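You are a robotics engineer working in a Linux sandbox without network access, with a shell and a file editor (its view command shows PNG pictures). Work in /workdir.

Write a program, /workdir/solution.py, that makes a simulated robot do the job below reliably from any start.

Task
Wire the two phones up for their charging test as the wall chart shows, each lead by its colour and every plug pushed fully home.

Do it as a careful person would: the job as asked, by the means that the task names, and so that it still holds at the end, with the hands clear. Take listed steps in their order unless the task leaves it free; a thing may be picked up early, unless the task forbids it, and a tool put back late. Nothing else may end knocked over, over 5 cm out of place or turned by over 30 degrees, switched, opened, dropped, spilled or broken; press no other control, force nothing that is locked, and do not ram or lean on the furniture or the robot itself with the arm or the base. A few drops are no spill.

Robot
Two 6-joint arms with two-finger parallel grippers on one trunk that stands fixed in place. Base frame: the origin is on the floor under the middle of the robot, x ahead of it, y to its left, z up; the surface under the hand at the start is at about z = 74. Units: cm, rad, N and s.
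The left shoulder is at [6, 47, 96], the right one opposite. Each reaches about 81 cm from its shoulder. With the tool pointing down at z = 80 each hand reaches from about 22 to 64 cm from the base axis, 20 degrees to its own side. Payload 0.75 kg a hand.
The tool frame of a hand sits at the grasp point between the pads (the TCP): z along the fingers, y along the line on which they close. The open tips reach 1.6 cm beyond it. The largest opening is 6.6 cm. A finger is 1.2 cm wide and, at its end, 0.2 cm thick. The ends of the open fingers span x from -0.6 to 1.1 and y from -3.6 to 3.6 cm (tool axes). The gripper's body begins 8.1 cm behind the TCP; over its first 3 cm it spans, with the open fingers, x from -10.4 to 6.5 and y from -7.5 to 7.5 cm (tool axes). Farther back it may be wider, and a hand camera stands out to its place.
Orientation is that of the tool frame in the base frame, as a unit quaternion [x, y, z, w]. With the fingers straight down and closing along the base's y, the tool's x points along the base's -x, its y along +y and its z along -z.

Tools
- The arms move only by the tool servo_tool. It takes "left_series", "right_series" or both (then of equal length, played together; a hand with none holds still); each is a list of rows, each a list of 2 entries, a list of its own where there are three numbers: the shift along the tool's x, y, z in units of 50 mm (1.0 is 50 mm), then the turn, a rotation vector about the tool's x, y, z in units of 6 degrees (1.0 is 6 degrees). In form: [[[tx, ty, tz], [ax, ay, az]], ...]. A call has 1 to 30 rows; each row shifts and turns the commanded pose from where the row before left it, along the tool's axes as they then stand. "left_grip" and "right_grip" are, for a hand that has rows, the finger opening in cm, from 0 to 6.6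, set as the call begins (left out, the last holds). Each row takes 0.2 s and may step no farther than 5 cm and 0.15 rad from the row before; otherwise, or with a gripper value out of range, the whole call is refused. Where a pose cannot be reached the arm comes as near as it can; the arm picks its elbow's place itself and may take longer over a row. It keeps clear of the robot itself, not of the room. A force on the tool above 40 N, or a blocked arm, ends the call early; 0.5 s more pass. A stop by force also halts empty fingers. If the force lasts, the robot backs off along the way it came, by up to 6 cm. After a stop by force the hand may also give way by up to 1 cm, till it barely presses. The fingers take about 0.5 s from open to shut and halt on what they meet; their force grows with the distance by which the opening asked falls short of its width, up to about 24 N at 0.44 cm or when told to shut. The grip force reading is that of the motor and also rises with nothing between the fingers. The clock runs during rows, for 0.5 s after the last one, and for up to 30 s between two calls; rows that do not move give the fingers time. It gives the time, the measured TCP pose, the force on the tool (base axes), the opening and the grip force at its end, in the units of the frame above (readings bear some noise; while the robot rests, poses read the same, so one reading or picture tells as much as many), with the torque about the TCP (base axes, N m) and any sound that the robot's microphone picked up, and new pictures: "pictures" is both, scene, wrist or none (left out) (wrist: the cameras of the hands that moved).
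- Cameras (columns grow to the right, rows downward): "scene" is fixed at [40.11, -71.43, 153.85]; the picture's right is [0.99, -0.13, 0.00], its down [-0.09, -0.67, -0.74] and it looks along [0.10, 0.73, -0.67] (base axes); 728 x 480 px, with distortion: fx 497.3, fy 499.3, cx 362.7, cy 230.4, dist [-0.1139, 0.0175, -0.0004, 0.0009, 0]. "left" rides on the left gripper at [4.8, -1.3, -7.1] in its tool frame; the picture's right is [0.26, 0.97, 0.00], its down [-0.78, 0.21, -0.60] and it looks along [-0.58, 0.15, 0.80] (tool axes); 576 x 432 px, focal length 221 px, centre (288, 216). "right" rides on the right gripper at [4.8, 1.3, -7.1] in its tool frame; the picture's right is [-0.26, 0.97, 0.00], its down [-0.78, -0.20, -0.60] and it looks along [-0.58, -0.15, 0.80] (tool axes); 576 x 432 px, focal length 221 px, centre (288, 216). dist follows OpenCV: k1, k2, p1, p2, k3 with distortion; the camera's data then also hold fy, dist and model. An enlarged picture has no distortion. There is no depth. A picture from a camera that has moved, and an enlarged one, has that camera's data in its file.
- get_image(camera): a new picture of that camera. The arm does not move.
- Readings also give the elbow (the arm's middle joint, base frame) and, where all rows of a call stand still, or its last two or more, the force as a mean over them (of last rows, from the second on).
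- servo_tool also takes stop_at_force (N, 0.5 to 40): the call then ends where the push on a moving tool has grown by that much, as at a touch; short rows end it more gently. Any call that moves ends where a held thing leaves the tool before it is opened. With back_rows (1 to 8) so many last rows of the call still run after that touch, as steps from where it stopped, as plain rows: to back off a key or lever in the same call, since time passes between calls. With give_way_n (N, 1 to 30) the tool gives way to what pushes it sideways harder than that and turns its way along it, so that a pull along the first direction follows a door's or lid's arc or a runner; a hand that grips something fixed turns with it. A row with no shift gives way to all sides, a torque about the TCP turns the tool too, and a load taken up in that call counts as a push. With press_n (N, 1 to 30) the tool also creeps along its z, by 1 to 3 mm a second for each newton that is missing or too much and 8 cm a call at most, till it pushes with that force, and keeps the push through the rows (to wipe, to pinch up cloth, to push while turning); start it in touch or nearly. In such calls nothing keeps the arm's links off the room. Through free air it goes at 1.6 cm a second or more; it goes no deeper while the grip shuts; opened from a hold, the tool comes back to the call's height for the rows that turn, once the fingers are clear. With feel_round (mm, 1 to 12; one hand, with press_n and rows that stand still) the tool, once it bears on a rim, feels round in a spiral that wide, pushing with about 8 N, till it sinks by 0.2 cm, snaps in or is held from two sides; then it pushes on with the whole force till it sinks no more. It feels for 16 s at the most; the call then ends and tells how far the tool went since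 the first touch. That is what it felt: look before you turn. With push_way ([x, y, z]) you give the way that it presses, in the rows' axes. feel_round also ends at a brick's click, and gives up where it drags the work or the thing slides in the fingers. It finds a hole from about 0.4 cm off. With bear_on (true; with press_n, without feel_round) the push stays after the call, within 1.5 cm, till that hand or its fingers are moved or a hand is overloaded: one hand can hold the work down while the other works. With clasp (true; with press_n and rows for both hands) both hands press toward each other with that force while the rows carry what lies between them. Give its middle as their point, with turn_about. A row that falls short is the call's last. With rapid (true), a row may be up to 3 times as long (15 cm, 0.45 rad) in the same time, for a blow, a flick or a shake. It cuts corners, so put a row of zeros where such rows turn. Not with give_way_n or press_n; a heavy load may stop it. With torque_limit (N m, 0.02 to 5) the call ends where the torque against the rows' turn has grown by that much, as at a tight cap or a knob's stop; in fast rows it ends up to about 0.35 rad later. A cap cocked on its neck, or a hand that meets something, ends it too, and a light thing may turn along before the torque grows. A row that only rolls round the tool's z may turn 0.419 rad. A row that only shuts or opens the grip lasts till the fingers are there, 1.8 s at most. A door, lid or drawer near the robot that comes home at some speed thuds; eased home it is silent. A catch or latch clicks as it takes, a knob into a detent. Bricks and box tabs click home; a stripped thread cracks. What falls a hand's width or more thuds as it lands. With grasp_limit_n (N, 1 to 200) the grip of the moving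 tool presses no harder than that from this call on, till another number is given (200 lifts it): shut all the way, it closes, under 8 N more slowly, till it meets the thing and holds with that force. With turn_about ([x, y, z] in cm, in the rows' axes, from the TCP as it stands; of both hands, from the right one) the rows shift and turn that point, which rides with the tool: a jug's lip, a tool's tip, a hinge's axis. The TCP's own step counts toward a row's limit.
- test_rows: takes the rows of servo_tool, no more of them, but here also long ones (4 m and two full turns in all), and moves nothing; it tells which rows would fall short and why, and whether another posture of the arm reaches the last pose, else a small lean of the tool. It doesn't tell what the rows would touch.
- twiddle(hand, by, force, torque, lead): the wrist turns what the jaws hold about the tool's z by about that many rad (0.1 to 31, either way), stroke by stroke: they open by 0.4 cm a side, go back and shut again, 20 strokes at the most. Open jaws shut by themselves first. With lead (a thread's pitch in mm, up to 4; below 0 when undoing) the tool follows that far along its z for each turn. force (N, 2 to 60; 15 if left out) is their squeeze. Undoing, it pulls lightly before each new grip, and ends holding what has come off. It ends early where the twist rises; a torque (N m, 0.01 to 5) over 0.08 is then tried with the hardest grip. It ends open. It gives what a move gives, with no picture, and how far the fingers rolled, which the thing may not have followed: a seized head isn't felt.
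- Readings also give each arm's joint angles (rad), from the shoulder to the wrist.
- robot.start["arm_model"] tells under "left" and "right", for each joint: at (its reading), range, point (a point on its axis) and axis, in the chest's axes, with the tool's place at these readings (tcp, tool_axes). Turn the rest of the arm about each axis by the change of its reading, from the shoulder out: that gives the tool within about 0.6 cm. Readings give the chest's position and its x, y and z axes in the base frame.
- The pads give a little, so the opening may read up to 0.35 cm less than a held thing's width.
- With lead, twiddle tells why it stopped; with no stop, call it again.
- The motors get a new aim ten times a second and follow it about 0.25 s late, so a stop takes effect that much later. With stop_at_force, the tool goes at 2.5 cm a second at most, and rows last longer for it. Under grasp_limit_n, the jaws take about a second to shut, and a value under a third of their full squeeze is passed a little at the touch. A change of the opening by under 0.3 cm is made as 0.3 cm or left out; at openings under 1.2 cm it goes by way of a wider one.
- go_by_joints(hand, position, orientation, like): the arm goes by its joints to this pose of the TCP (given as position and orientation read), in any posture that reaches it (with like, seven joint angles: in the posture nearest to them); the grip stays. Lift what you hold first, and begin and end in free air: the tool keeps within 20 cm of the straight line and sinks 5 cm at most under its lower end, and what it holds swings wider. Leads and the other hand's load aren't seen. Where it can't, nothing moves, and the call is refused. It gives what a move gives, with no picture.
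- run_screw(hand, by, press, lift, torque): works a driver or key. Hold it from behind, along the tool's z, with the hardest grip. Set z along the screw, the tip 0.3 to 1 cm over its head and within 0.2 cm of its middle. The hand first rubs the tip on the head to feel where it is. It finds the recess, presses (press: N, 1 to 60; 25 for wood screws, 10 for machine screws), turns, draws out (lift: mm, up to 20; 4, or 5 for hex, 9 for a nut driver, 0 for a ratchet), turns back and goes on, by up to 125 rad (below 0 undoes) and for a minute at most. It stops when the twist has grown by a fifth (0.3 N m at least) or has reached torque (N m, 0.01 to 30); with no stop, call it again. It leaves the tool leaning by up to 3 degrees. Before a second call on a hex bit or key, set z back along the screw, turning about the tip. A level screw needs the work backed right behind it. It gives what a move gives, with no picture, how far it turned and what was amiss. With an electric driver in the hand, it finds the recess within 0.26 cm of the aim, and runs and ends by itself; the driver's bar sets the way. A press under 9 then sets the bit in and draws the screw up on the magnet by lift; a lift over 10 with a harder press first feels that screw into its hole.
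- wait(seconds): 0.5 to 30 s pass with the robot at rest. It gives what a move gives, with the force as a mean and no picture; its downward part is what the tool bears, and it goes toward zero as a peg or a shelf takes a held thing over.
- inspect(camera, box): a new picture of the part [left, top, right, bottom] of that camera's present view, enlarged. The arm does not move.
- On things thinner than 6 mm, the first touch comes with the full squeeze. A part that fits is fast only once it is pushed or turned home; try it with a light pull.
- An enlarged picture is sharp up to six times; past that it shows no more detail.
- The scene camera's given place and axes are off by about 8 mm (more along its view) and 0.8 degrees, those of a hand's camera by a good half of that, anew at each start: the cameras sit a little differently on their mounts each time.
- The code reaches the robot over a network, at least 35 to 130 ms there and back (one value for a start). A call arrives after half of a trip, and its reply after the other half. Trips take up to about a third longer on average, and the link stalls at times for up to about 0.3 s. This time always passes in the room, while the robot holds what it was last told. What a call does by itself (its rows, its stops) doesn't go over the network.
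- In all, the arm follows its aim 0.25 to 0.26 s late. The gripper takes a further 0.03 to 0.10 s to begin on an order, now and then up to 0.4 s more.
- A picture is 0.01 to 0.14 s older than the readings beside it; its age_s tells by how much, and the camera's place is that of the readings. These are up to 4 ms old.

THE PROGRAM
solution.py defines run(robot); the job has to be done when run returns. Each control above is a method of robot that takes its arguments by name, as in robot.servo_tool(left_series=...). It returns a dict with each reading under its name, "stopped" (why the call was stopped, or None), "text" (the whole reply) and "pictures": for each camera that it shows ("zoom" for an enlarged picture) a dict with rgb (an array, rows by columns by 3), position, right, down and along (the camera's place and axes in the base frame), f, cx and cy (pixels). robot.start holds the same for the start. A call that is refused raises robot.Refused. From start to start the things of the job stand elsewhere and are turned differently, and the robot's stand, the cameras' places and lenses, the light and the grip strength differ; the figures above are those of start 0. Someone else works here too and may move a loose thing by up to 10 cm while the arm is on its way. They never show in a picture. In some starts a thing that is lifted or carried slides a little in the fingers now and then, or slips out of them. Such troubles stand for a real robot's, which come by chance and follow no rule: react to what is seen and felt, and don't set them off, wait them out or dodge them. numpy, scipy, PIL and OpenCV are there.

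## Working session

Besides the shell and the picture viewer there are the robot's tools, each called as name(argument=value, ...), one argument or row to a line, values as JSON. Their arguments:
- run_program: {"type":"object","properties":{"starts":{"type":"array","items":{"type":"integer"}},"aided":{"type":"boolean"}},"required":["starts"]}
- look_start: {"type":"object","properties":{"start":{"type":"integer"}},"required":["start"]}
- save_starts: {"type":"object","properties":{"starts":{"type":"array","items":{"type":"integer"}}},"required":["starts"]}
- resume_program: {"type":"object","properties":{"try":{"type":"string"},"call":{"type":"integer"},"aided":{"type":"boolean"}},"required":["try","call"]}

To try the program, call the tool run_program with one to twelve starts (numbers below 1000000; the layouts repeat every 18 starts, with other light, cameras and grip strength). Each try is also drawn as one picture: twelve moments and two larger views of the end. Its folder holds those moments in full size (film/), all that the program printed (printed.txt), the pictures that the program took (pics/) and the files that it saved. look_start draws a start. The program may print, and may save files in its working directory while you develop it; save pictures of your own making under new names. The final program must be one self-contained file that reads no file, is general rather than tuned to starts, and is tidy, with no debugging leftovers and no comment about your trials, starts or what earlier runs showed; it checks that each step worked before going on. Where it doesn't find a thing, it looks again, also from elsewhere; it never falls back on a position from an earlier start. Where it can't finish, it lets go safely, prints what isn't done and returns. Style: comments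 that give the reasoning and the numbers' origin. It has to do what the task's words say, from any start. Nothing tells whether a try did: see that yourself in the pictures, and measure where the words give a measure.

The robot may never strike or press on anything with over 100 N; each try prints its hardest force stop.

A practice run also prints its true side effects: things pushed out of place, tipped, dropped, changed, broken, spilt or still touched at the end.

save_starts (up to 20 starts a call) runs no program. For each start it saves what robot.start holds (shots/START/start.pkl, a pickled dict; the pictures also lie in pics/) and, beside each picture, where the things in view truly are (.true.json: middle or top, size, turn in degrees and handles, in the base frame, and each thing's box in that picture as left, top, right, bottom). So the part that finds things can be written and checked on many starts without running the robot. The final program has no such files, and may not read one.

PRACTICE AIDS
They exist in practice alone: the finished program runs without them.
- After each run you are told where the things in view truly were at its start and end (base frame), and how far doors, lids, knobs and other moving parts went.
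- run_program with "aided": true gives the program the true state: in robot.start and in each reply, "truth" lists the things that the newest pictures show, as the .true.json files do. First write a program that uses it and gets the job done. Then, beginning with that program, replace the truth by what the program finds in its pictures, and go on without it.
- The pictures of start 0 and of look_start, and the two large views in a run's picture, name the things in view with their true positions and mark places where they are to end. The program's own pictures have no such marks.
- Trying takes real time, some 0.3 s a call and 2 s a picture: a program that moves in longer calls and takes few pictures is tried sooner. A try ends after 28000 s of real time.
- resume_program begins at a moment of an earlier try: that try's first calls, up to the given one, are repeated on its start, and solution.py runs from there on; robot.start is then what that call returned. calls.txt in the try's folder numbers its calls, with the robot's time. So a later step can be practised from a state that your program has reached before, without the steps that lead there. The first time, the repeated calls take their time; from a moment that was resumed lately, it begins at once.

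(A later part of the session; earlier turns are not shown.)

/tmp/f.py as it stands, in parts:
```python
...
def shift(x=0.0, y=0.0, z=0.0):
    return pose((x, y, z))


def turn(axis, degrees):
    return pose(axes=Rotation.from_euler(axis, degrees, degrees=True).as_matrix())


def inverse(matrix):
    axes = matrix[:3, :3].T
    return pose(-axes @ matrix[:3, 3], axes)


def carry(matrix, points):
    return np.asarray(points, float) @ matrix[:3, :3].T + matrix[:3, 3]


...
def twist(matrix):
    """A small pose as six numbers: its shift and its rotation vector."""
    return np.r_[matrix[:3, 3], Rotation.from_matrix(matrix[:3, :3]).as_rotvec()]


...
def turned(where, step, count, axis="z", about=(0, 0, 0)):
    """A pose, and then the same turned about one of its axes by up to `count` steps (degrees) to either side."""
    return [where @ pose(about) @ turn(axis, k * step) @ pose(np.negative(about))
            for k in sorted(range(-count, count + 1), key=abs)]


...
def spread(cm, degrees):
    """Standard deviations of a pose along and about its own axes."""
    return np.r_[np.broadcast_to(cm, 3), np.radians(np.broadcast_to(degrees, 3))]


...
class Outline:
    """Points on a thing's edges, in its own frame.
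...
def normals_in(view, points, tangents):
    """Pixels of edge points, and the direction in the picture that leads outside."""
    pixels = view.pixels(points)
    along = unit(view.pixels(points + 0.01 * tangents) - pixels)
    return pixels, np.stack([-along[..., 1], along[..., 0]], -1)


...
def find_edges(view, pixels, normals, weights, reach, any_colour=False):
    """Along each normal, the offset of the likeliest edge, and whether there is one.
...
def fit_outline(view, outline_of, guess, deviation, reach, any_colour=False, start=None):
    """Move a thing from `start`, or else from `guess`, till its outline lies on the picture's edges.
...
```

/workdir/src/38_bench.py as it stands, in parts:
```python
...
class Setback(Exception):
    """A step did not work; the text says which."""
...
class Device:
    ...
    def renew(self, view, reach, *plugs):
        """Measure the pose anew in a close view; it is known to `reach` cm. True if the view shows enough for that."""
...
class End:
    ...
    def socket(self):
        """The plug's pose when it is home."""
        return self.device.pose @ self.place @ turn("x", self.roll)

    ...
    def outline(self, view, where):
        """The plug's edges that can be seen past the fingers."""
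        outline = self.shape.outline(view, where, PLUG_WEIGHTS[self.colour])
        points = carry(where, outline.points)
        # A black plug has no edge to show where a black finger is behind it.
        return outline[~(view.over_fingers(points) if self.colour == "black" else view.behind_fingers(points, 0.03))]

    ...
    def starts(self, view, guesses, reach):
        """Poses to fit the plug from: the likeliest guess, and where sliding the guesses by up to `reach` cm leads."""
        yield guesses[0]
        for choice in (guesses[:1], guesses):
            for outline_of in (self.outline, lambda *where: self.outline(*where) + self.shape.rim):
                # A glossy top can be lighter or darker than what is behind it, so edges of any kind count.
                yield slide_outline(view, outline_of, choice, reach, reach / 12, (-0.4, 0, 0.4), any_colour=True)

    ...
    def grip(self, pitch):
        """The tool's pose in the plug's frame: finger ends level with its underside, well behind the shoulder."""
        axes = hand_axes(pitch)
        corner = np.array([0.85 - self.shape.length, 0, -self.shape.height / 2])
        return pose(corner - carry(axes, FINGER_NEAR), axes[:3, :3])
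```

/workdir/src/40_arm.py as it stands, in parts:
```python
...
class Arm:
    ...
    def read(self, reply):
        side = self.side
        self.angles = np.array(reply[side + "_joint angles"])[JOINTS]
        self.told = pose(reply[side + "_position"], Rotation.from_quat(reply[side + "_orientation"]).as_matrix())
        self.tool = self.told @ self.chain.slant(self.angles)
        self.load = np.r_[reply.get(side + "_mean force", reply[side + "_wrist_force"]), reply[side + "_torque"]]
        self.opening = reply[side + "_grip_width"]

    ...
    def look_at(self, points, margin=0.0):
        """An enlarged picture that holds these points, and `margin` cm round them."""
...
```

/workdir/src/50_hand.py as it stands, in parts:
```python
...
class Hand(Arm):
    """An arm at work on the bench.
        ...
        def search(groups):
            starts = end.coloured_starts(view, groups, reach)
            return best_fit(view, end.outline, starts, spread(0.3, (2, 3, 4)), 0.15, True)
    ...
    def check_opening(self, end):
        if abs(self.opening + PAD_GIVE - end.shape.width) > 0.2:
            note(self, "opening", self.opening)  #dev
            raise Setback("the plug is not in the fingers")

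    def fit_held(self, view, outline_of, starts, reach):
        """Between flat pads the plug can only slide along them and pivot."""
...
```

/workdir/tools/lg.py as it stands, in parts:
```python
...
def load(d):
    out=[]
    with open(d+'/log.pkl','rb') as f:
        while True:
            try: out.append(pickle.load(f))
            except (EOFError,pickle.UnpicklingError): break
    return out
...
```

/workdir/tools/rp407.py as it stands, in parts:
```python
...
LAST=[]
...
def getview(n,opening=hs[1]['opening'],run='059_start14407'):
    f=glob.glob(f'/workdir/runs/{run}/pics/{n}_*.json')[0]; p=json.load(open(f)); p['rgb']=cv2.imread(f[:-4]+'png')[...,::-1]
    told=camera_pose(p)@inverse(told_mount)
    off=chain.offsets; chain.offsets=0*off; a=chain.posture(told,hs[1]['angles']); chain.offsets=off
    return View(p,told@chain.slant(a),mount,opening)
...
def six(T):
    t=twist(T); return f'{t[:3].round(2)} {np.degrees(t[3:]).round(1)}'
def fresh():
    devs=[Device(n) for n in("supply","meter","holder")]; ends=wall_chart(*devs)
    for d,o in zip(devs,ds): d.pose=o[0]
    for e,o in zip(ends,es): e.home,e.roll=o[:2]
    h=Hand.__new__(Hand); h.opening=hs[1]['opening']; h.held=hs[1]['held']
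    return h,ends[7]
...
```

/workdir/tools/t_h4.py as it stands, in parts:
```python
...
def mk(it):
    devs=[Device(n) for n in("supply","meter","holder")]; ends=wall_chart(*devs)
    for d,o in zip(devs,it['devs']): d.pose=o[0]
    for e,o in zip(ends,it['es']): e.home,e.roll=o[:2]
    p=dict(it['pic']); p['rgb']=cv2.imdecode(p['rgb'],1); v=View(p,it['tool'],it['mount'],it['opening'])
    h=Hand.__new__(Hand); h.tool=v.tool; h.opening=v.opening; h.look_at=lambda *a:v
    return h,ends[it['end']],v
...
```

View /workdir/view/a.png

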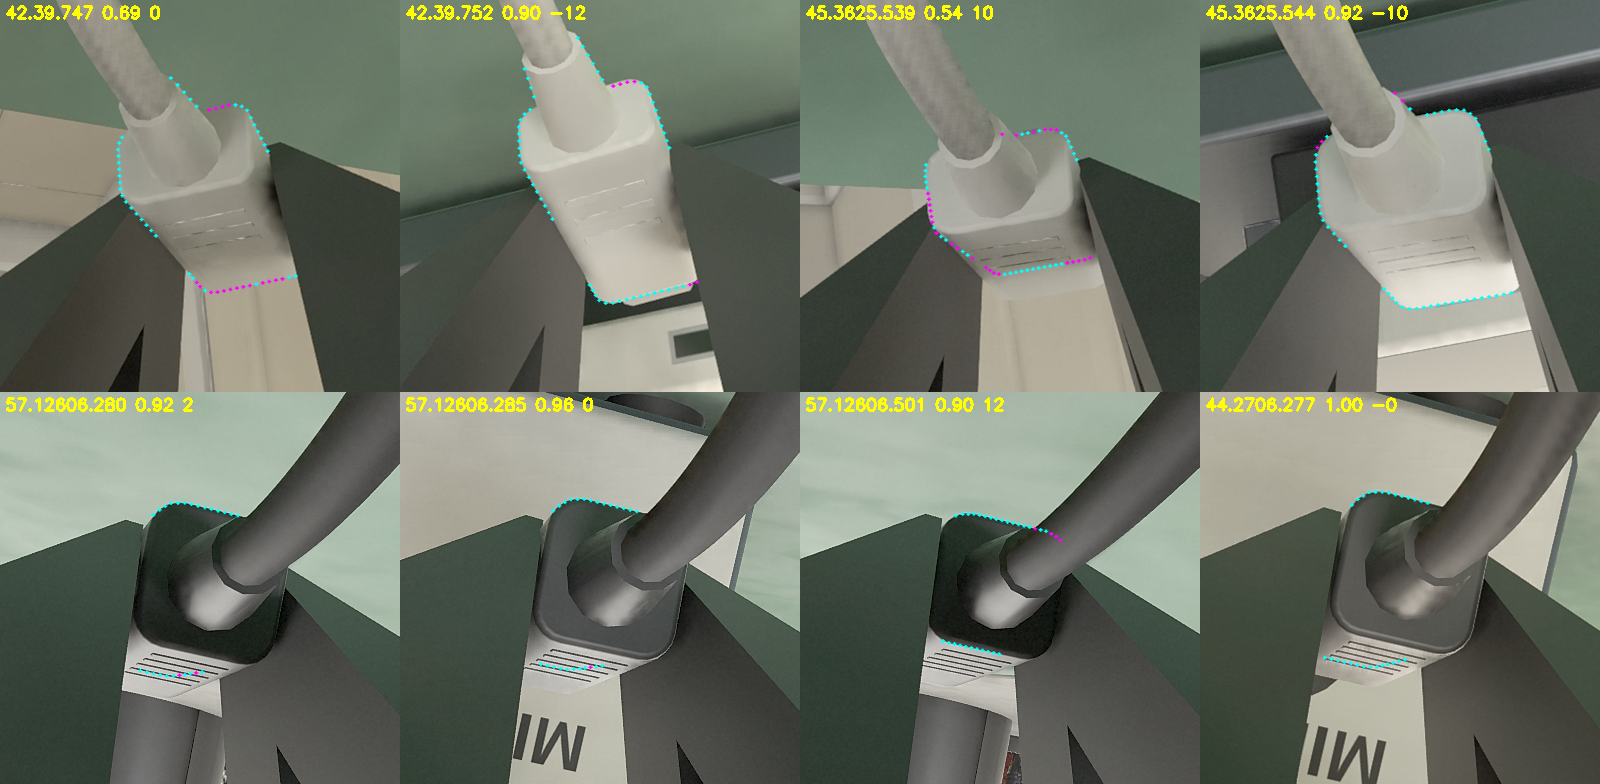

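```bash
cd /workdir && cat > /tmp/p1.py <<'EOF'
import os
MED=int(os.environ.get('MED',7)); RING=os.environ.get('RING','')
def ring(shape,r,count=12):
    a=np.radians(np.linspace(20,160,count)); z=0*a
    return Outline(np.c_[z-shape.length-shape.SLEEVE,-r*np.cos(a),r*np.sin(a)],np.c_[z,np.sin(a),np.cos(a)],0.0,'ring')
def held_outline(end):
    def f(view,where):
        o=end.outline(view,where)
        for c in RING: o=o+ring(end.shape,{'o':0.265,'i':0.2}[c])
        return o
    return f
def find_held(self,end):
    self.check_opening(end)
    view = self.look_at(carry(self.tool @ self.held, end.shape.box), 0.6)
    if MED:
        view=copy.copy(view); view.rgb=np.float32(cv2.medianBlur(np.uint8(view.rgb),MED))
    guesses = turned(view.tool @ self.held, 4, 6, "y", (-end.shape.length / 2, 0, 0))
    if not self.fit_held(view, held_outline(end), end.starts(view, guesses, 0.5), 0.4):
        raise Setback("the plug cannot be made out in the fingers")
    return view
Hand.find_held=find_held
EOF
cat > tools/ringm.py <<'EOF'
import sys; sys.argv=['x','-','/tmp/p1.py']
exec(open('/workdir/tools/t_h4.py').read())
R={(x['r'],x['n']):x for x in pickle.load(open('/tmp/base.pkl','rb'))}
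S={}
for f in sorted(glob.glob('/workdir/sets/h_05*.pkl')):
    for it in pickle.load(open(f,'rb')):
        if it['kind']!='find' or (it['r'],it['n']) not in R: continue
        x=R[it['r'],it['n']]
        if x['share']<0.85 or not x['snap']: continue
        h,e,v=mk(it); w=v.tool@x['held']
        for r in (0.265,0.2):
            o=ring(e.shape,r); px,nr=normals_in(v,carry(w,o.points),o.tangents@w[:3,:3].T)
            off,found=find_edges(v,px,nr,o.weights,4.0,True)
            S.setdefault((e.colour,e.shape.name,r),[]).append((found.mean(),np.median(off[found]) if found.any() else np.nan,v.f/np.linalg.norm(w[:3,3]-v.eye)))
for k,a in sorted(S.items()):
    a=np.array(a); print(k,len(a),'found',np.percentile(a[:,0],[10,50]),'off px',np.nanpercentile(a[:,1],[10,50,90]),'px/cm',np.median(a[:,2]).round())
EOF
python3 tools/ringm.py;  MED=7 OMP_NUM_THREADS=1 python3 tools/t_h4.py med7 /tmp/p1.py
```

```text
('black', 'banana', 0.2) 145 found [0.67 0.92] off px [-1.13  0.09  1.38] px/cm 74.0
('black', 'banana', 0.265) 145 found [0.75 0.92] off px [-1.55 -0.57  0.64] px/cm 74.0
('blue', 'small USB', 0.2) 72 found [1. 1.] off px [1.24 2.28 3.13] px/cm 80.0
('blue', 'small USB', 0.265) 72 found [0.75 0.92] off px [-3.06 -1.07  1.81] px/cm 80.0
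('blue', 'wide USB', 0.2) 72 found [0.93 1.  ] off px [1.33 2.11 3.19] px/cm 84.0
('blue', 'wide USB', 0.265) 72 found [0.58 0.83] off px [-2.7   1.06  2.08] px/cm 84.0
('red', 'banana', 0.2) 144 found [1. 1.] off px [-1.35 -0.52  0.26] px/cm 77.0
('red', 'banana', 0.265) 144 found [0.42 0.83] off px [-1.51 -0.75  0.02] px/cm 77.0
('white', 'small USB', 0.2) 53 found [0.93 1.  ] off px [1.2  1.93 2.96] px/cm 84.0
('white', 'small USB', 0.265) 53 found [0.83 1.  ] off px [-1.86  1.05  2.2 ] px/cm 84.0
('white', 'wide USB', 0.2) 78 found [1. 1.] off px [0.37 1.91 2.74] px/cm 80.0
('white', 'wide USB', 0.265) 78 found [0.58 1.  ] off px [-2.28  0.36  1.41] px/cm 80.0
1210 fail 2
0 144 share [0.88 0.93 0.98] |err| [0.4  1.04 2.65] |moved| [0.26 1.26 7.2 ]
1 144 share [0.85 0.92 0.96] |err| [0.42 1.03 2.69] |moved| [0.2  1.34 2.36]
2 158 share [0.67 0.77 0.96] |err| [0.39 2.16 4.12] |moved| [0.39 2.55 8.17]
3 150 share [0.79 0.86 0.97] |err| [0.44 1.39 2.33] |moved| [0.35 1.64 4.23]
4 146 share [0.84 0.9  0.95] |err| [0.99 2.86 4.42] |moved| [0.22 1.35 2.77]
5 151 share [0.82 0.86 0.92] |err| [0.81 2.21 3.33] |moved| [0.32 2.14 5.81]
6 167 share [0.75 0.83 0.93] |err| [1.07 2.68 4.97] |moved| [0.38 2.01 4.27]
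7 150 share [0.55 0.64 0.89] |err| [0.74 2.06 4.89] |moved| [0.36 1.94 7.17]
042 39 721 7 ok sh 0.95 55 moved -7 err -0 
042 39 747 7 ok sh 0.67 35 moved 1 err 13 snap
042 39 752 7 ok sh 0.79 46 moved -17 err -4 snap
042 520 89 4 ok sh 0.95 58 moved -1 err 11 snap
042 520 99 4 ok sh 0.95 61 moved -5 err 6 snap
042 520 782 0 ok sh 0.58 30 moved -9 err -3 snap
042 601 238 3 ok sh 0.93 26 moved -8 err -0 snap
042 601 486 4 ok sh 0.93 54 moved -1 err 7 snap
042 601 537 6 ok sh 0.97 58 moved -0 err 22 snap
042 601 547 6 ok sh 0.97 60 moved -18 err 5 snap
042 602 169 0 ok sh 0.85 39 moved -7 err 1 snap
042 602 582 7 ok sh 0.90 45 moved -7 err 0 snap
042 603 226 2 ok sh 0.94 32 moved -8 err 1 snap
042 603 735 0 ok sh 0.96 45 moved -7 err 0 snap
042 604 175 0 ok sh 0.98 49 moved -7 err 0 snap
042 604 671 7 ok sh 0.89 49 moved -7 err 0 snap
042 606 177 2 ok sh 1.00 18 moved -7 err 0 snap
042 606 619 5 ok sh 0.89 62 moved -5 err -6 snap
042 609 169 2 ok sh 0.93 26 moved -7 err -0 snap
044 2706 272 2 ok sh 0.85 22 moved -0 err -8 
044 2712 465 7 ok sh 0.74 42 moved 3 err 5 snap
045 3604 354 6 ok sh 0.89 56 moved -1 err 6 snap
045 3605 409 5 ok sh 0.98 56 moved -10 err 5 snap
045 3625 539 7 FAIL sh 0.45 25 moved 0 err 1 snap
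045 3625 544 7 ok sh 0.90 47 moved -10 err 1 snap
051 5404 368 6 ok sh 0.91 52 moved -1 err 15 snap
051 5404 378 6 ok sh 0.88 52 moved -13 err 2 snap
051 5404 416 5 ok sh 0.91 49 moved 0 err 6 snap
054 10815 334 1 FAIL sh 0.36 16 moved 0 err 0 
057 12602 426 5 ok sh 0.90 45 moved -0 err 28 
057 12602 431 5 ok sh 0.93 57 moved -32 err -5 
057 12603 469 7 ok sh 0.90 52 moved -0 err 6 snap
057 12606 280 2 ok sh 0.83 20 moved -4 err -11 
057 12606 285 2 ok sh 0.72 18 moved -1 err -7 
057 12606 501 2 ok sh 0.84 26 moved 12 err -0 
057 12606 703 2 ok sh 0.78 18 moved -4 err -6 
057 12606 819 2 ok sh 0.73 24 moved 10 err 9 snap
057 12606 824 2 ok sh 0.75 24 moved 8 err 11 snap
```

```bash
cd /workdir && sed -i "s/S.setdefault((e.colour,e.shape.name,r),\[\]).append(.*/S.setdefault((e.colour,e.shape.name,r),[]).append(np.where(found,off,np.nan)\/(v.f\/np.linalg.norm(carry(w,o.points[0])-v.eye)))/; s/    a=np.array(a); print(k.*/    print(k,(100*np.nanmedian(a,0)).round(1))/" tools/ringm.py && python3 tools/ringm.py
```

```text
('black', 'banana', 0.2) [-0.   0.1  0.   0.   0.3  0.3  0.2 -0.2 -0.  -0.  -0.1 -0.1]
('black', 'banana', 0.265) [-0.5 -0.2 -0.7 -0.5 -1.  -0.6 -0.6 -0.9 -0.1 -0.4 -0.1 -0.5]
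('blue', 'small USB', 0.2) [0.7 1.2 1.3 2.  2.3 2.5 2.7 2.7 2.6 2.  1.7 0.8]
('blue', 'small USB', 0.265) [-0.3  0.9  0.5  1.  -1.1 -1.6 -2.6 -2.5 -2.3 -1.9 -3.3  1.9]
('blue', 'wide USB', 0.2) [0.4 0.9 1.1 1.7 2.  2.2 2.3 2.1 2.1 1.5 1.6 1.1]
('blue', 'wide USB', 0.265) [-0.2  1.2  1.1  1.4  1.5  1.2  0.5  0.7 -1.1  0.1 -1.1  0.6]
('red', 'banana', 0.2) [-0.2 -0.2 -0.4 -0.3 -0.5 -0.5 -0.5 -0.6 -0.5 -0.7 -0.5 -0.3]
('red', 'banana', 0.265) [-0.2 -0.  -0.6 -0.2 -0.9 -0.7 -0.8 -1.  -0.6 -1.  -0.5 -0.7]
('white', 'small USB', 0.2) [0.4 0.8 0.9 1.5 1.7 2.1 2.1 2.1 2.  1.8 1.7 1. ]
('white', 'small USB', 0.265) [-0.7  0.6  0.7  1.3  1.6  1.4 -1.9 -2.  -2.7  1.4  2.1  1.1]
('white', 'wide USB', 0.2) [0.3 0.5 0.7 1.3 1.6 1.9 2.3 2.1 2.  1.5 1.6 0.8]
('white', 'wide USB', 0.265) [-0.4  0.5  0.   0.7  0.6  0.4 -1.2 -0.6  0.4  0.5  1.2  0.3]
```

```bash
cd /workdir && cat > tools/rp407c.py <<'EOF'
import sys; sys.argv=['x','-']+sys.argv[1:]
exec(open('/workdir/tools/t_h4.py').read())
rng=np.random.default_rng(0)
for n,piv in((516,0),(521,0),(521,20)):
  v=getview(n); out=[]
  for k in range(12):
    h,end=fresh(); h.tool=v.tool; h.look_at=lambda *a:v
    h.held=inverse(end.grip(58))@shift(*(rng.normal(0,.15 if not piv else .03,3)*(1,0,1)))@turn('y',rng.normal(0,1.5))
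    if piv: h.held=h.held@shift(-.22,0,-.76)@turn('y',piv)
    ok=''
    try: h.find_held(end)
    except Setback as s: ok='!'
    t=twist(end.grip(58)@h.held); out.append('%s%.0f/%.2f'%(ok,np.degrees(t[4]),LAST[0].share))
  print(n,piv,*out)
EOF
python3 tools/rp407c.py; MED=0 RING=i python3 tools/rp407c.py /tmp/p1.py; MED=5 RING=i python3 tools/rp407c.py /tmp/p1.py;  MED=0 RING=i OMP_NUM_THREADS=1 python3 tools/t_h4.py ringi /tmp/p1.py
```

```text
516 0 20/0.66 20/0.64 4/0.56 4/0.57 20/0.63 4/0.57 4/0.56 20/0.69 4/0.56 4/0.54 20/0.65 7/0.62
521 0 3/0.85 3/0.89 3/0.87 3/0.85 3/0.87 3/0.89 3/0.89 3/0.87 3/0.87 3/0.87 3/0.87 3/0.87
521 20 3/0.85 3/0.85 3/0.85 3/0.87 3/0.87 3/0.85 3/0.85 3/0.85 3/0.85 3/0.85 3/0.85 3/0.89
516 0 7/0.68 7/0.65 7/0.65 7/0.68 7/0.67 7/0.65 7/0.70 7/0.69 7/0.67 7/0.67 7/0.67 7/0.65
521 0 5/0.66 4/0.73 3/0.70 3/0.73 5/0.66 5/0.65 5/0.65 5/0.65 3/0.70 5/0.63 5/0.64 5/0.65
521 20 15/0.65 5/0.62 5/0.64 5/0.65 5/0.63 20/0.61 5/0.64 5/0.64 5/0.66 5/0.64 5/0.64 5/0.66
516 0 7/0.57 7/0.55 7/0.55 7/0.57 7/0.55 7/0.57 7/0.58 7/0.57 7/0.55 7/0.55 7/0.55 7/0.57
521 0 5/0.65 3/0.71 3/0.71 3/0.68 7/0.70 5/0.65 5/0.66 5/0.63 3/0.71 5/0.63 5/0.65 5/0.65
521 20 5/0.62 5/0.66 5/0.62 5/0.63 5/0.66 5/0.62 5/0.62 5/0.62 5/0.62 5/0.62 5/0.62 5/0.62
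1210 fail 1
0 144 share [0.82 0.95 0.98] |err| [0.34 0.94 1.89] |moved| [0.31 1.56 6.28]
1 144 share [0.87 0.94 0.98] |err| [0.36 1.23 2.59] |moved| [0.27 1.24 2.37]
2 158 share [0.67 0.78 0.93] |err| [0.43 1.95 2.92] |moved| [0.39 2.22 7.16]
3 150 share [0.71 0.78 0.94] |err| [0.51 1.88 3.64] |moved| [0.47 1.79 3.16]
4 146 share [0.79 0.83 0.87] |err| [1.4  3.4  5.72] |moved| [0.51 0.96 2.49]
5 151 share [0.78 0.84 0.9 ] |err| [0.72 1.95 3.3 ] |moved| [0.56 1.36 3.41]
6 167 share [0.73 0.83 0.89] |err| [1.52 2.86 5.24] |moved| [0.37 1.53 3.26]
7 150 share [0.67 0.75 0.89] |err| [0.75 1.84 5.2 ] |moved| [0.37 2.23 6.81]
042 39 224 2 ok sh 0.90 45 moved -7 err 0 
042 39 747 7 ok sh 0.74 48 moved 0 err 13 snap
042 39 752 7 ok sh 0.64 42 moved -14 err -1 snap
042 520 89 4 ok sh 0.93 69 moved -0 err 11 snap
042 520 99 4 ok sh 0.87 67 moved -4 err 7 snap
042 601 238 3 ok sh 0.74 28 moved -1 err 6 snap
042 601 486 4 ok sh 0.94 66 moved -1 err 7 snap
042 601 537 6 ok sh 0.89 64 moved 0 err 22 snap
042 601 547 6 ok sh 0.90 66 moved -17 err 5 snap
042 602 169 0 ok sh 0.96 54 moved -7 err 1 snap
042 603 226 2 ok sh 0.93 43 moved -7 err 2 snap
042 603 735 0 ok sh 0.97 56 moved -8 err 0 snap
042 604 175 0 ok sh 0.94 59 moved -7 err 0 snap
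042 606 177 2 ok sh 0.86 24 moved -8 err -0 snap
042 609 169 2 ok sh 0.90 36 moved -7 err 0 snap
044 2706 272 2 ok sh 0.95 37 moved 2 err -6 
045 3604 354 6 ok sh 0.86 66 moved 0 err 7 snap
045 3605 409 5 ok sh 0.94 66 moved -9 err 5 snap
045 3625 544 7 ok sh 0.88 58 moved -9 err 1 snap
050 9014 332 3 ok sh 0.80 41 moved 1 err 5 snap
051 5404 368 6 ok sh 0.85 61 moved -0 err 15 snap
051 5404 378 6 ok sh 0.73 53 moved -11 err 3 snap
051 5404 416 5 ok sh 0.93 63 moved 1 err 6 snap
051 9015 279 3 ok sh 0.86 44 moved 0 err 5 snap
051 9030 476 7 ok sh 0.92 76 moved -0 err 6 snap
054 10815 334 1 FAIL sh 0.29 15 moved 0 err 0 
057 12602 426 5 ok sh 0.87 54 moved 1 err 28 
057 12602 431 5 ok sh 0.81 59 moved -31 err -3 
057 12603 469 7 ok sh 0.92 65 moved 0 err 6 snap
057 12606 280 2 ok sh 0.83 30 moved 0 err -7 
057 12606 285 2 ok sh 0.76 29 moved -1 err -7 
057 12606 296 2 ok sh 0.79 31 moved -2 err -6 
057 12606 501 2 ok sh 0.77 33 moved 13 err 0 
057 1811 69 4 ok sh 0.81 66 moved 1 err 5 snap
057 1811 274 2 ok sh 0.73 35 moved 1 err 5 snap
057 1811 420 7 ok sh 0.81 57 moved 0 err 5 snap
058 12611 70 4 ok sh 0.80 63 moved 1 err 5 snap
```

```bash
cd /workdir && cat exp11.py; grep -nE "PLAN|True$" runs/061_start14407/notes.txt | grep -v loose | sed -e "s/'//g; s/  */ /g" | cut -c1-110
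```

```text
def run(robot):
    robot,job=resume_job(robot,'054_start10815',346)
    left,right=job.hands
    for e in job.ends:
        e.home=(e.colour=='red') or (e.colour,e.device.name) in(('black','supply'),('blue','meter'))
        e.snagged=False; e.fumbles=0
        if e.colour=='red': e.hand=left; e.pitch=52; e.roll=0
        if (e.colour,e.device.name)==('red','meter'): e.hand=right; e.pitch=40; e.roll=15
        if (e.colour,e.device.name)==('black','meter'): e.moves=2
    job.watcher=left
    note(left,'RESUMED',six(left.tool),six(left.aim),six(right.tool),six(right.aim),left.parked,right.parked)
    job.do(); finish(robot)
52:95 L PLAN black banana plug into supply MINUS 0.95 left 52 0 0.95
73:126 L push 14 [ 1.55 -0.05 -0.02] [-5.32 -4.05 -3.07] True
82:140 L PLAN red banana plug into supply PLUS 0.73 left 52 0 0.95
106:175 L push 15 [ 1.6 -0.01 0. ] [-11.19 -2.14 -1.51] True
114:188 L PLAN red banana plug into meter PLUS 0.59 left 46 -30 0.86
140:231 L push 14 [ 1.19 -0.09 -0. ] [-7.28 -4.23 -4.18] True
147:248 L PLAN black banana plug into meter MINUS 0.87 left 46 -15 0.87
179:294 L push 18.5 [ 1.52 -0.05 0.02] [-11.65 -5.6 -4.16] True
185:309 R PLAN blue wide USB plug into meter OUT B 0.78 right 46 0 0.79
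208:345 R push 14 [0.75 0.03 0.01] [-11.41 1.03 0.07] True
213:358 R PLAN white wide USB plug into meter OUT A 0.66 right 40 0 0.66
243:400 R push 16 [ 0.61 0.05 -0.01] [-10.12 4.23 -1.63] True
256:430 R PLAN blue small USB plug into holder blue phone 0.57 right 76 0 0.57
279:464 R push 15 [ 0.51 0.01 -0.03] [-14.52 0.23 -0.61] True
282:473 R PLAN white small USB plug into holder white phone 0.92 right 58 0 0.92
299:499 R push 11.5 [ 0.43 -0.04 -0.02] [-4.99 2.67 -3.02] True
```

```bash
cd /workdir && sed -n '/^def turned/,/^def /p' src/10_geom.py; cat > /tmp/p2.py <<'EOF'
def find_held(self,end):
    self.check_opening(end)
    view = self.look_at(carry(self.tool @ self.held, end.shape.box), 0.6)
    middle=shift(x=-end.shape.length / 2)
    guesses = [view.tool @ self.held @ middle @ turn("y", d) @ inverse(middle) for d in (0,-4,4,-8,-12,-16,-20,-24)]
    if not self.fit_held(view, end.outline, end.starts(view, guesses, 0.5), 0.4):
        raise Setback("the plug cannot be made out in the fingers")
    return view
Hand.find_held=find_held
EOF
python3 tools/rp407c.py /tmp/p2.py; OMP_NUM_THREADS=1 python3 tools/t_h4.py asym /tmp/p2.py; python3 - <<'EOF'
import glob,re,collections,numpy as np
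np.set_printoptions(precision=2,suppress=True)
S=collections.defaultdict(list)
for f in sorted(glob.glob('/workdir/runs/0[56]*/notes.txt')):
    for l in open(f):
        m=re.search(r'SEATED (\w+ \w+).* into (\w+).*?\[(.*?)\] \[(.*?)\] (\S+) (\d+)',l)
        if m: S[m[1],m[2]].append([*map(float,m[3].split()),*map(float,m[4].split()),float(m[5])])
for k,a in S.items():
    a=np.array(a); print(k,len(a),'share',np.percentile(a[:,6],[0,5,50]),'x',np.percentile(a[:,0],[0,50,100]),'y',np.percentile(a[:,1],[0,50,100]),'z',np.percentile(a[:,2],[0,100]))
EOF
```

```text
def turned(where, step, count, axis="z", about=(0, 0, 0)):
    """A pose, and then the same turned about one of its axes by up to `count` steps (degrees) to either side."""
    return [where @ pose(about) @ turn(axis, k * step) @ pose(np.negative(about))
            for k in sorted(range(-count, count + 1), key=abs)]


def nearest(points, others):
516 0 4/0.57 7/0.61 4/0.56 4/0.57 7/0.62 4/0.57 4/0.56 4/0.57 4/0.56 7/0.62 7/0.61 7/0.62
521 0 3/0.85 3/0.89 3/0.87 3/0.85 3/0.87 3/0.89 3/0.89 3/0.87 3/0.87 3/0.87 3/0.87 3/0.87
521 20 3/0.85 3/0.85 3/0.85 3/0.87 3/0.87 3/0.85 3/0.85 3/0.85 3/0.85 3/0.85 3/0.85 3/0.89
1210 fail 1
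0 144 share [0.92 0.95 0.98] |err| [0.4  1.01 2.61] |moved| [0.23 1.26 3.42]
1 144 share [0.88 0.96 0.98] |err| [0.45 1.13 2.62] |moved| [0.16 1.32 2.35]
2 158 share [0.71 0.88 0.97] |err| [0.37 2.06 2.84] |moved| [0.35 2.18 6.41]
3 150 share [0.85 0.91 0.98] |err| [0.42 1.37 1.98] |moved| [0.33 1.64 4.01]
4 146 share [0.86 0.91 0.95] |err| [0.98 2.81 4.36] |moved| [0.19 1.3  2.83]
5 151 share [0.82 0.87 0.94] |err| [0.99 2.12 2.91] |moved| [0.32 2.4  6.02]
6 167 share [0.81 0.87 0.95] |err| [1.11 2.72 4.99] |moved| [0.39 1.83 3.76]
7 150 share [0.64 0.74 0.92] |err| [0.72 1.9  5.04] |moved| [0.36 2.12 7.33]
042 39 721 7 ok sh 0.97 57 moved -7 err 0 
042 39 747 7 ok sh 0.69 37 moved 0 err 13 snap
042 39 752 7 ok sh 0.90 53 moved -12 err 0 snap
042 520 89 4 ok sh 0.95 58 moved -1 err 11 snap
042 520 99 4 ok sh 0.95 60 moved -5 err 6 snap
042 601 238 3 ok sh 0.96 27 moved -8 err 0 snap
042 601 486 4 ok sh 0.93 54 moved -1 err 7 snap
042 601 537 6 ok sh 0.97 58 moved -0 err 22 snap
042 601 547 6 ok sh 0.98 61 moved -18 err 5 snap
042 602 169 0 ok sh 0.93 38 moved -7 err 1 snap
042 602 582 7 ok sh 0.92 46 moved -7 err 0 snap
042 603 226 2 ok sh 0.94 32 moved -8 err 1 snap
042 603 735 0 ok sh 0.96 44 moved -8 err 0 snap
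042 604 175 0 ok sh 0.92 47 moved -7 err 0 snap
042 604 671 7 ok sh 0.91 51 moved -7 err 0 snap
042 606 177 2 ok sh 1.00 18 moved -7 err 0 snap
042 609 169 2 ok sh 0.90 26 moved -7 err -0 snap
044 2706 272 2 ok sh 1.00 27 moved 3 err -5 
044 2706 277 2 ok sh 1.00 27 moved -0 err -5 
045 3604 354 6 ok sh 0.94 58 moved -1 err 6 snap
045 3605 409 5 ok sh 0.98 56 moved -10 err 4 snap
045 3625 539 7 ok sh 0.53 26 moved 9 err 10 snap
045 3625 544 7 ok sh 0.92 48 moved -10 err 1 snap
051 5404 368 6 ok sh 0.96 55 moved -1 err 15 snap
051 5404 378 6 ok sh 0.93 55 moved -13 err 2 snap
051 5404 416 5 ok sh 0.98 53 moved 0 err 6 snap
054 10815 334 1 FAIL sh 0.34 12 moved 0 err 0 
057 12602 426 5 ok sh 0.96 49 moved -0 err 28 
057 12602 431 5 ok sh 0.93 57 moved -32 err -4 
057 12603 469 7 ok sh 0.95 55 moved -0 err 6 snap
057 12606 280 2 ok sh 0.92 23 moved 2 err -6 
057 12606 285 2 ok sh 0.96 24 moved 0 err -6 
057 12606 501 2 ok sh 0.62 13 moved 0 err -12 
('black banana', 'meter') 43 share [0.75 0.78 0.94] x [-0.07 -0.01  0.03] y [-0.02  0.02  0.06] z [-0.03  0.02]
('red banana', 'supply') 43 share [0.85 0.86 0.93] x [0.01 0.06 0.11] y [-0.01  0.    0.04] z [-0.04  0.  ]
('black banana', 'supply') 43 share [0.74 0.74 0.88] x [-0.01  0.04  0.11] y [-0.02  0.01  0.04] z [-0.04  0.  ]
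('blue small', 'holder') 45 share [0.93 0.94 1.  ] x [-0.23 -0.03  0.12] y [-0.01  0.01  0.07] z [-0.01  0.03]
('white small', 'holder') 43 share [0.95 0.98 1.  ] x [-0.1  -0.02  0.05] y [-0.03 -0.01  0.01] z [-0.01  0.03]
('blue wide', 'meter') 43 share [0.95 0.99 1.  ] x [-0.06  0.    0.09] y [-0.01  0.    0.07] z [0.   0.07]
('white wide', 'meter') 43 share [0.95 0.98 1.  ] x [-0.11 -0.06 -0.03] y [0.01 0.02 0.04] z [0.06 0.1 ]
('red banana', 'meter') 47 share [0.89 0.91 1.  ] x [-0.36 -0.03  0.03] y [-0.01  0.    0.04] z [-0.02  0.01]
```

```bash
cd /workdir && python3 - <<'EOF'
import glob,re,collections,numpy as np
np.set_printoptions(precision=2,suppress=True)
A=[]
for f in sorted(glob.glob('/workdir/runs/0[456]*/notes.txt')):
    cur=[]
    for l in open(f):
        if 'SWEEP' in l or 'SEATED' in l: cur=[]
        m=re.search(r' push (\S+) \[(.*?)\]',l)
        if m:
            t=np.array(list(map(float,m[2].split()))); cur.append(np.hypot(*t[1:]))
            if l.rstrip().endswith('True'): A.append((max(cur),f[14:-10],l.split()[0]))
A.sort(reverse=True); print(len(A),[(round(a,2),b,c) for a,b,c in A[:12]])
EOF
cat > tools/rp407d.py <<'EOF'
import sys; sys.argv=['x','-']
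exec(open('/workdir/tools/t_h4.py').read())
h,end=fresh(); end.home=True
v1,v=getview(555,6.6),getview(556,6.6)
end.device.renew(v1,2.0); end.device.renew(v,0.2)
for z in (0.7,0.8,0.9):
  for d in (-15,-20,-25,-30):
    for lean in (0,):
      g=end.socket()@shift(z=z)@turn('y',d)
      fit=fit_outline(v,end.outline_at_socket,g,spread((0.4,0.06,0.06),(3,6,6)),0.25,True)
      print(z,d,six(inverse(end.socket())@fit.pose),round(fit.share,2))
fit=fit_outline(v,end.outline,g,spread(0.4,(5,8,8)),0.25,True); print('free',six(inverse(end.socket())@fit.pose),round(fit.share,2))
EOF
python3 tools/rp407d.py; cat tools/ed.py
```

```text
685 [(np.float64(0.39), '041_start520', '1149'), (np.float64(0.27), '045_start3604', '164'), (np.float64(0.26), '042_start520', '115'), (np.float64(0.25), '051_start9030', '520'), (np.float64(0.25), '042_start604', '260'), (np.float64(0.24), '042_start601', '561'), (np.float64(0.24), '058_start12615', '93'), (np.float64(0.24), '042_start520', '806'), (np.float64(0.23), '057_start10815', '255'), (np.float64(0.23), '042_start601', '510'), (np.float64(0.23), '041_start520', '112'), (np.float64(0.22), '057_start12602', '89')]
0.7 -15 [-0.17  0.2   0.63] [  0.1 -17.6   1.9] 1.0
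0.7 -20 [-0.13  0.2   0.64] [  0.7 -19.7   2.2] 1.0
0.7 -25 [-0.09  0.21  0.64] [  1.3 -21.8   2.5] 1.0
0.7 -30 [-0.06  0.21  0.65] [  1.8 -23.9   2.8] 1.0
0.8 -15 [0.09 0.21 0.82] [ -1.4 -16.2   1. ] 0.78
0.8 -20 [-0.18  0.21  0.71] [  0.1 -20.4   2.1] 1.0
0.8 -25 [-0.15  0.21  0.71] [  0.8 -22.4   2.4] 1.0
0.8 -30 [-0.11  0.21  0.71] [  1.5 -24.8   2.8] 1.0
0.9 -15 [0.03 0.21 0.9 ] [ -1.9 -17.4   0.9] 0.78
0.9 -20 [0.09 0.21 0.93] [ -0.8 -21.1   1.1] 0.82
0.9 -25 [-0.2   0.22  0.77] [  0.1 -22.9   2.4] 1.0
0.9 -30 [-0.17  0.22  0.77] [  0.7 -24.5   2.6] 0.99
free [-0.11  0.21  0.69] [  1.1 -23.6   2.7] 0.96
def sub(path,old,new,count=1):
    s=open(path).read(); assert s.count(old)>=1,(path,old[:60]); assert count!=1 or s.count(old)==1,(path,old[:60],s.count(old))
    open(path,'w').write(s.replace(old,new))
def between(path,a,b,new):
    s=open(path).read(); i=s.index(a); j=s.index(b,i); open(path,'w').write(s[:i]+new+s[j:])
B,G,V,S,F,A,H,O,J=['/workdir/src/'+n for n in('38_bench.py','10_geom.py','20_view.py','30_shapes.py','35_finding.py','40_arm.py','50_hand.py','55_overview.py','60_job.py')]
```

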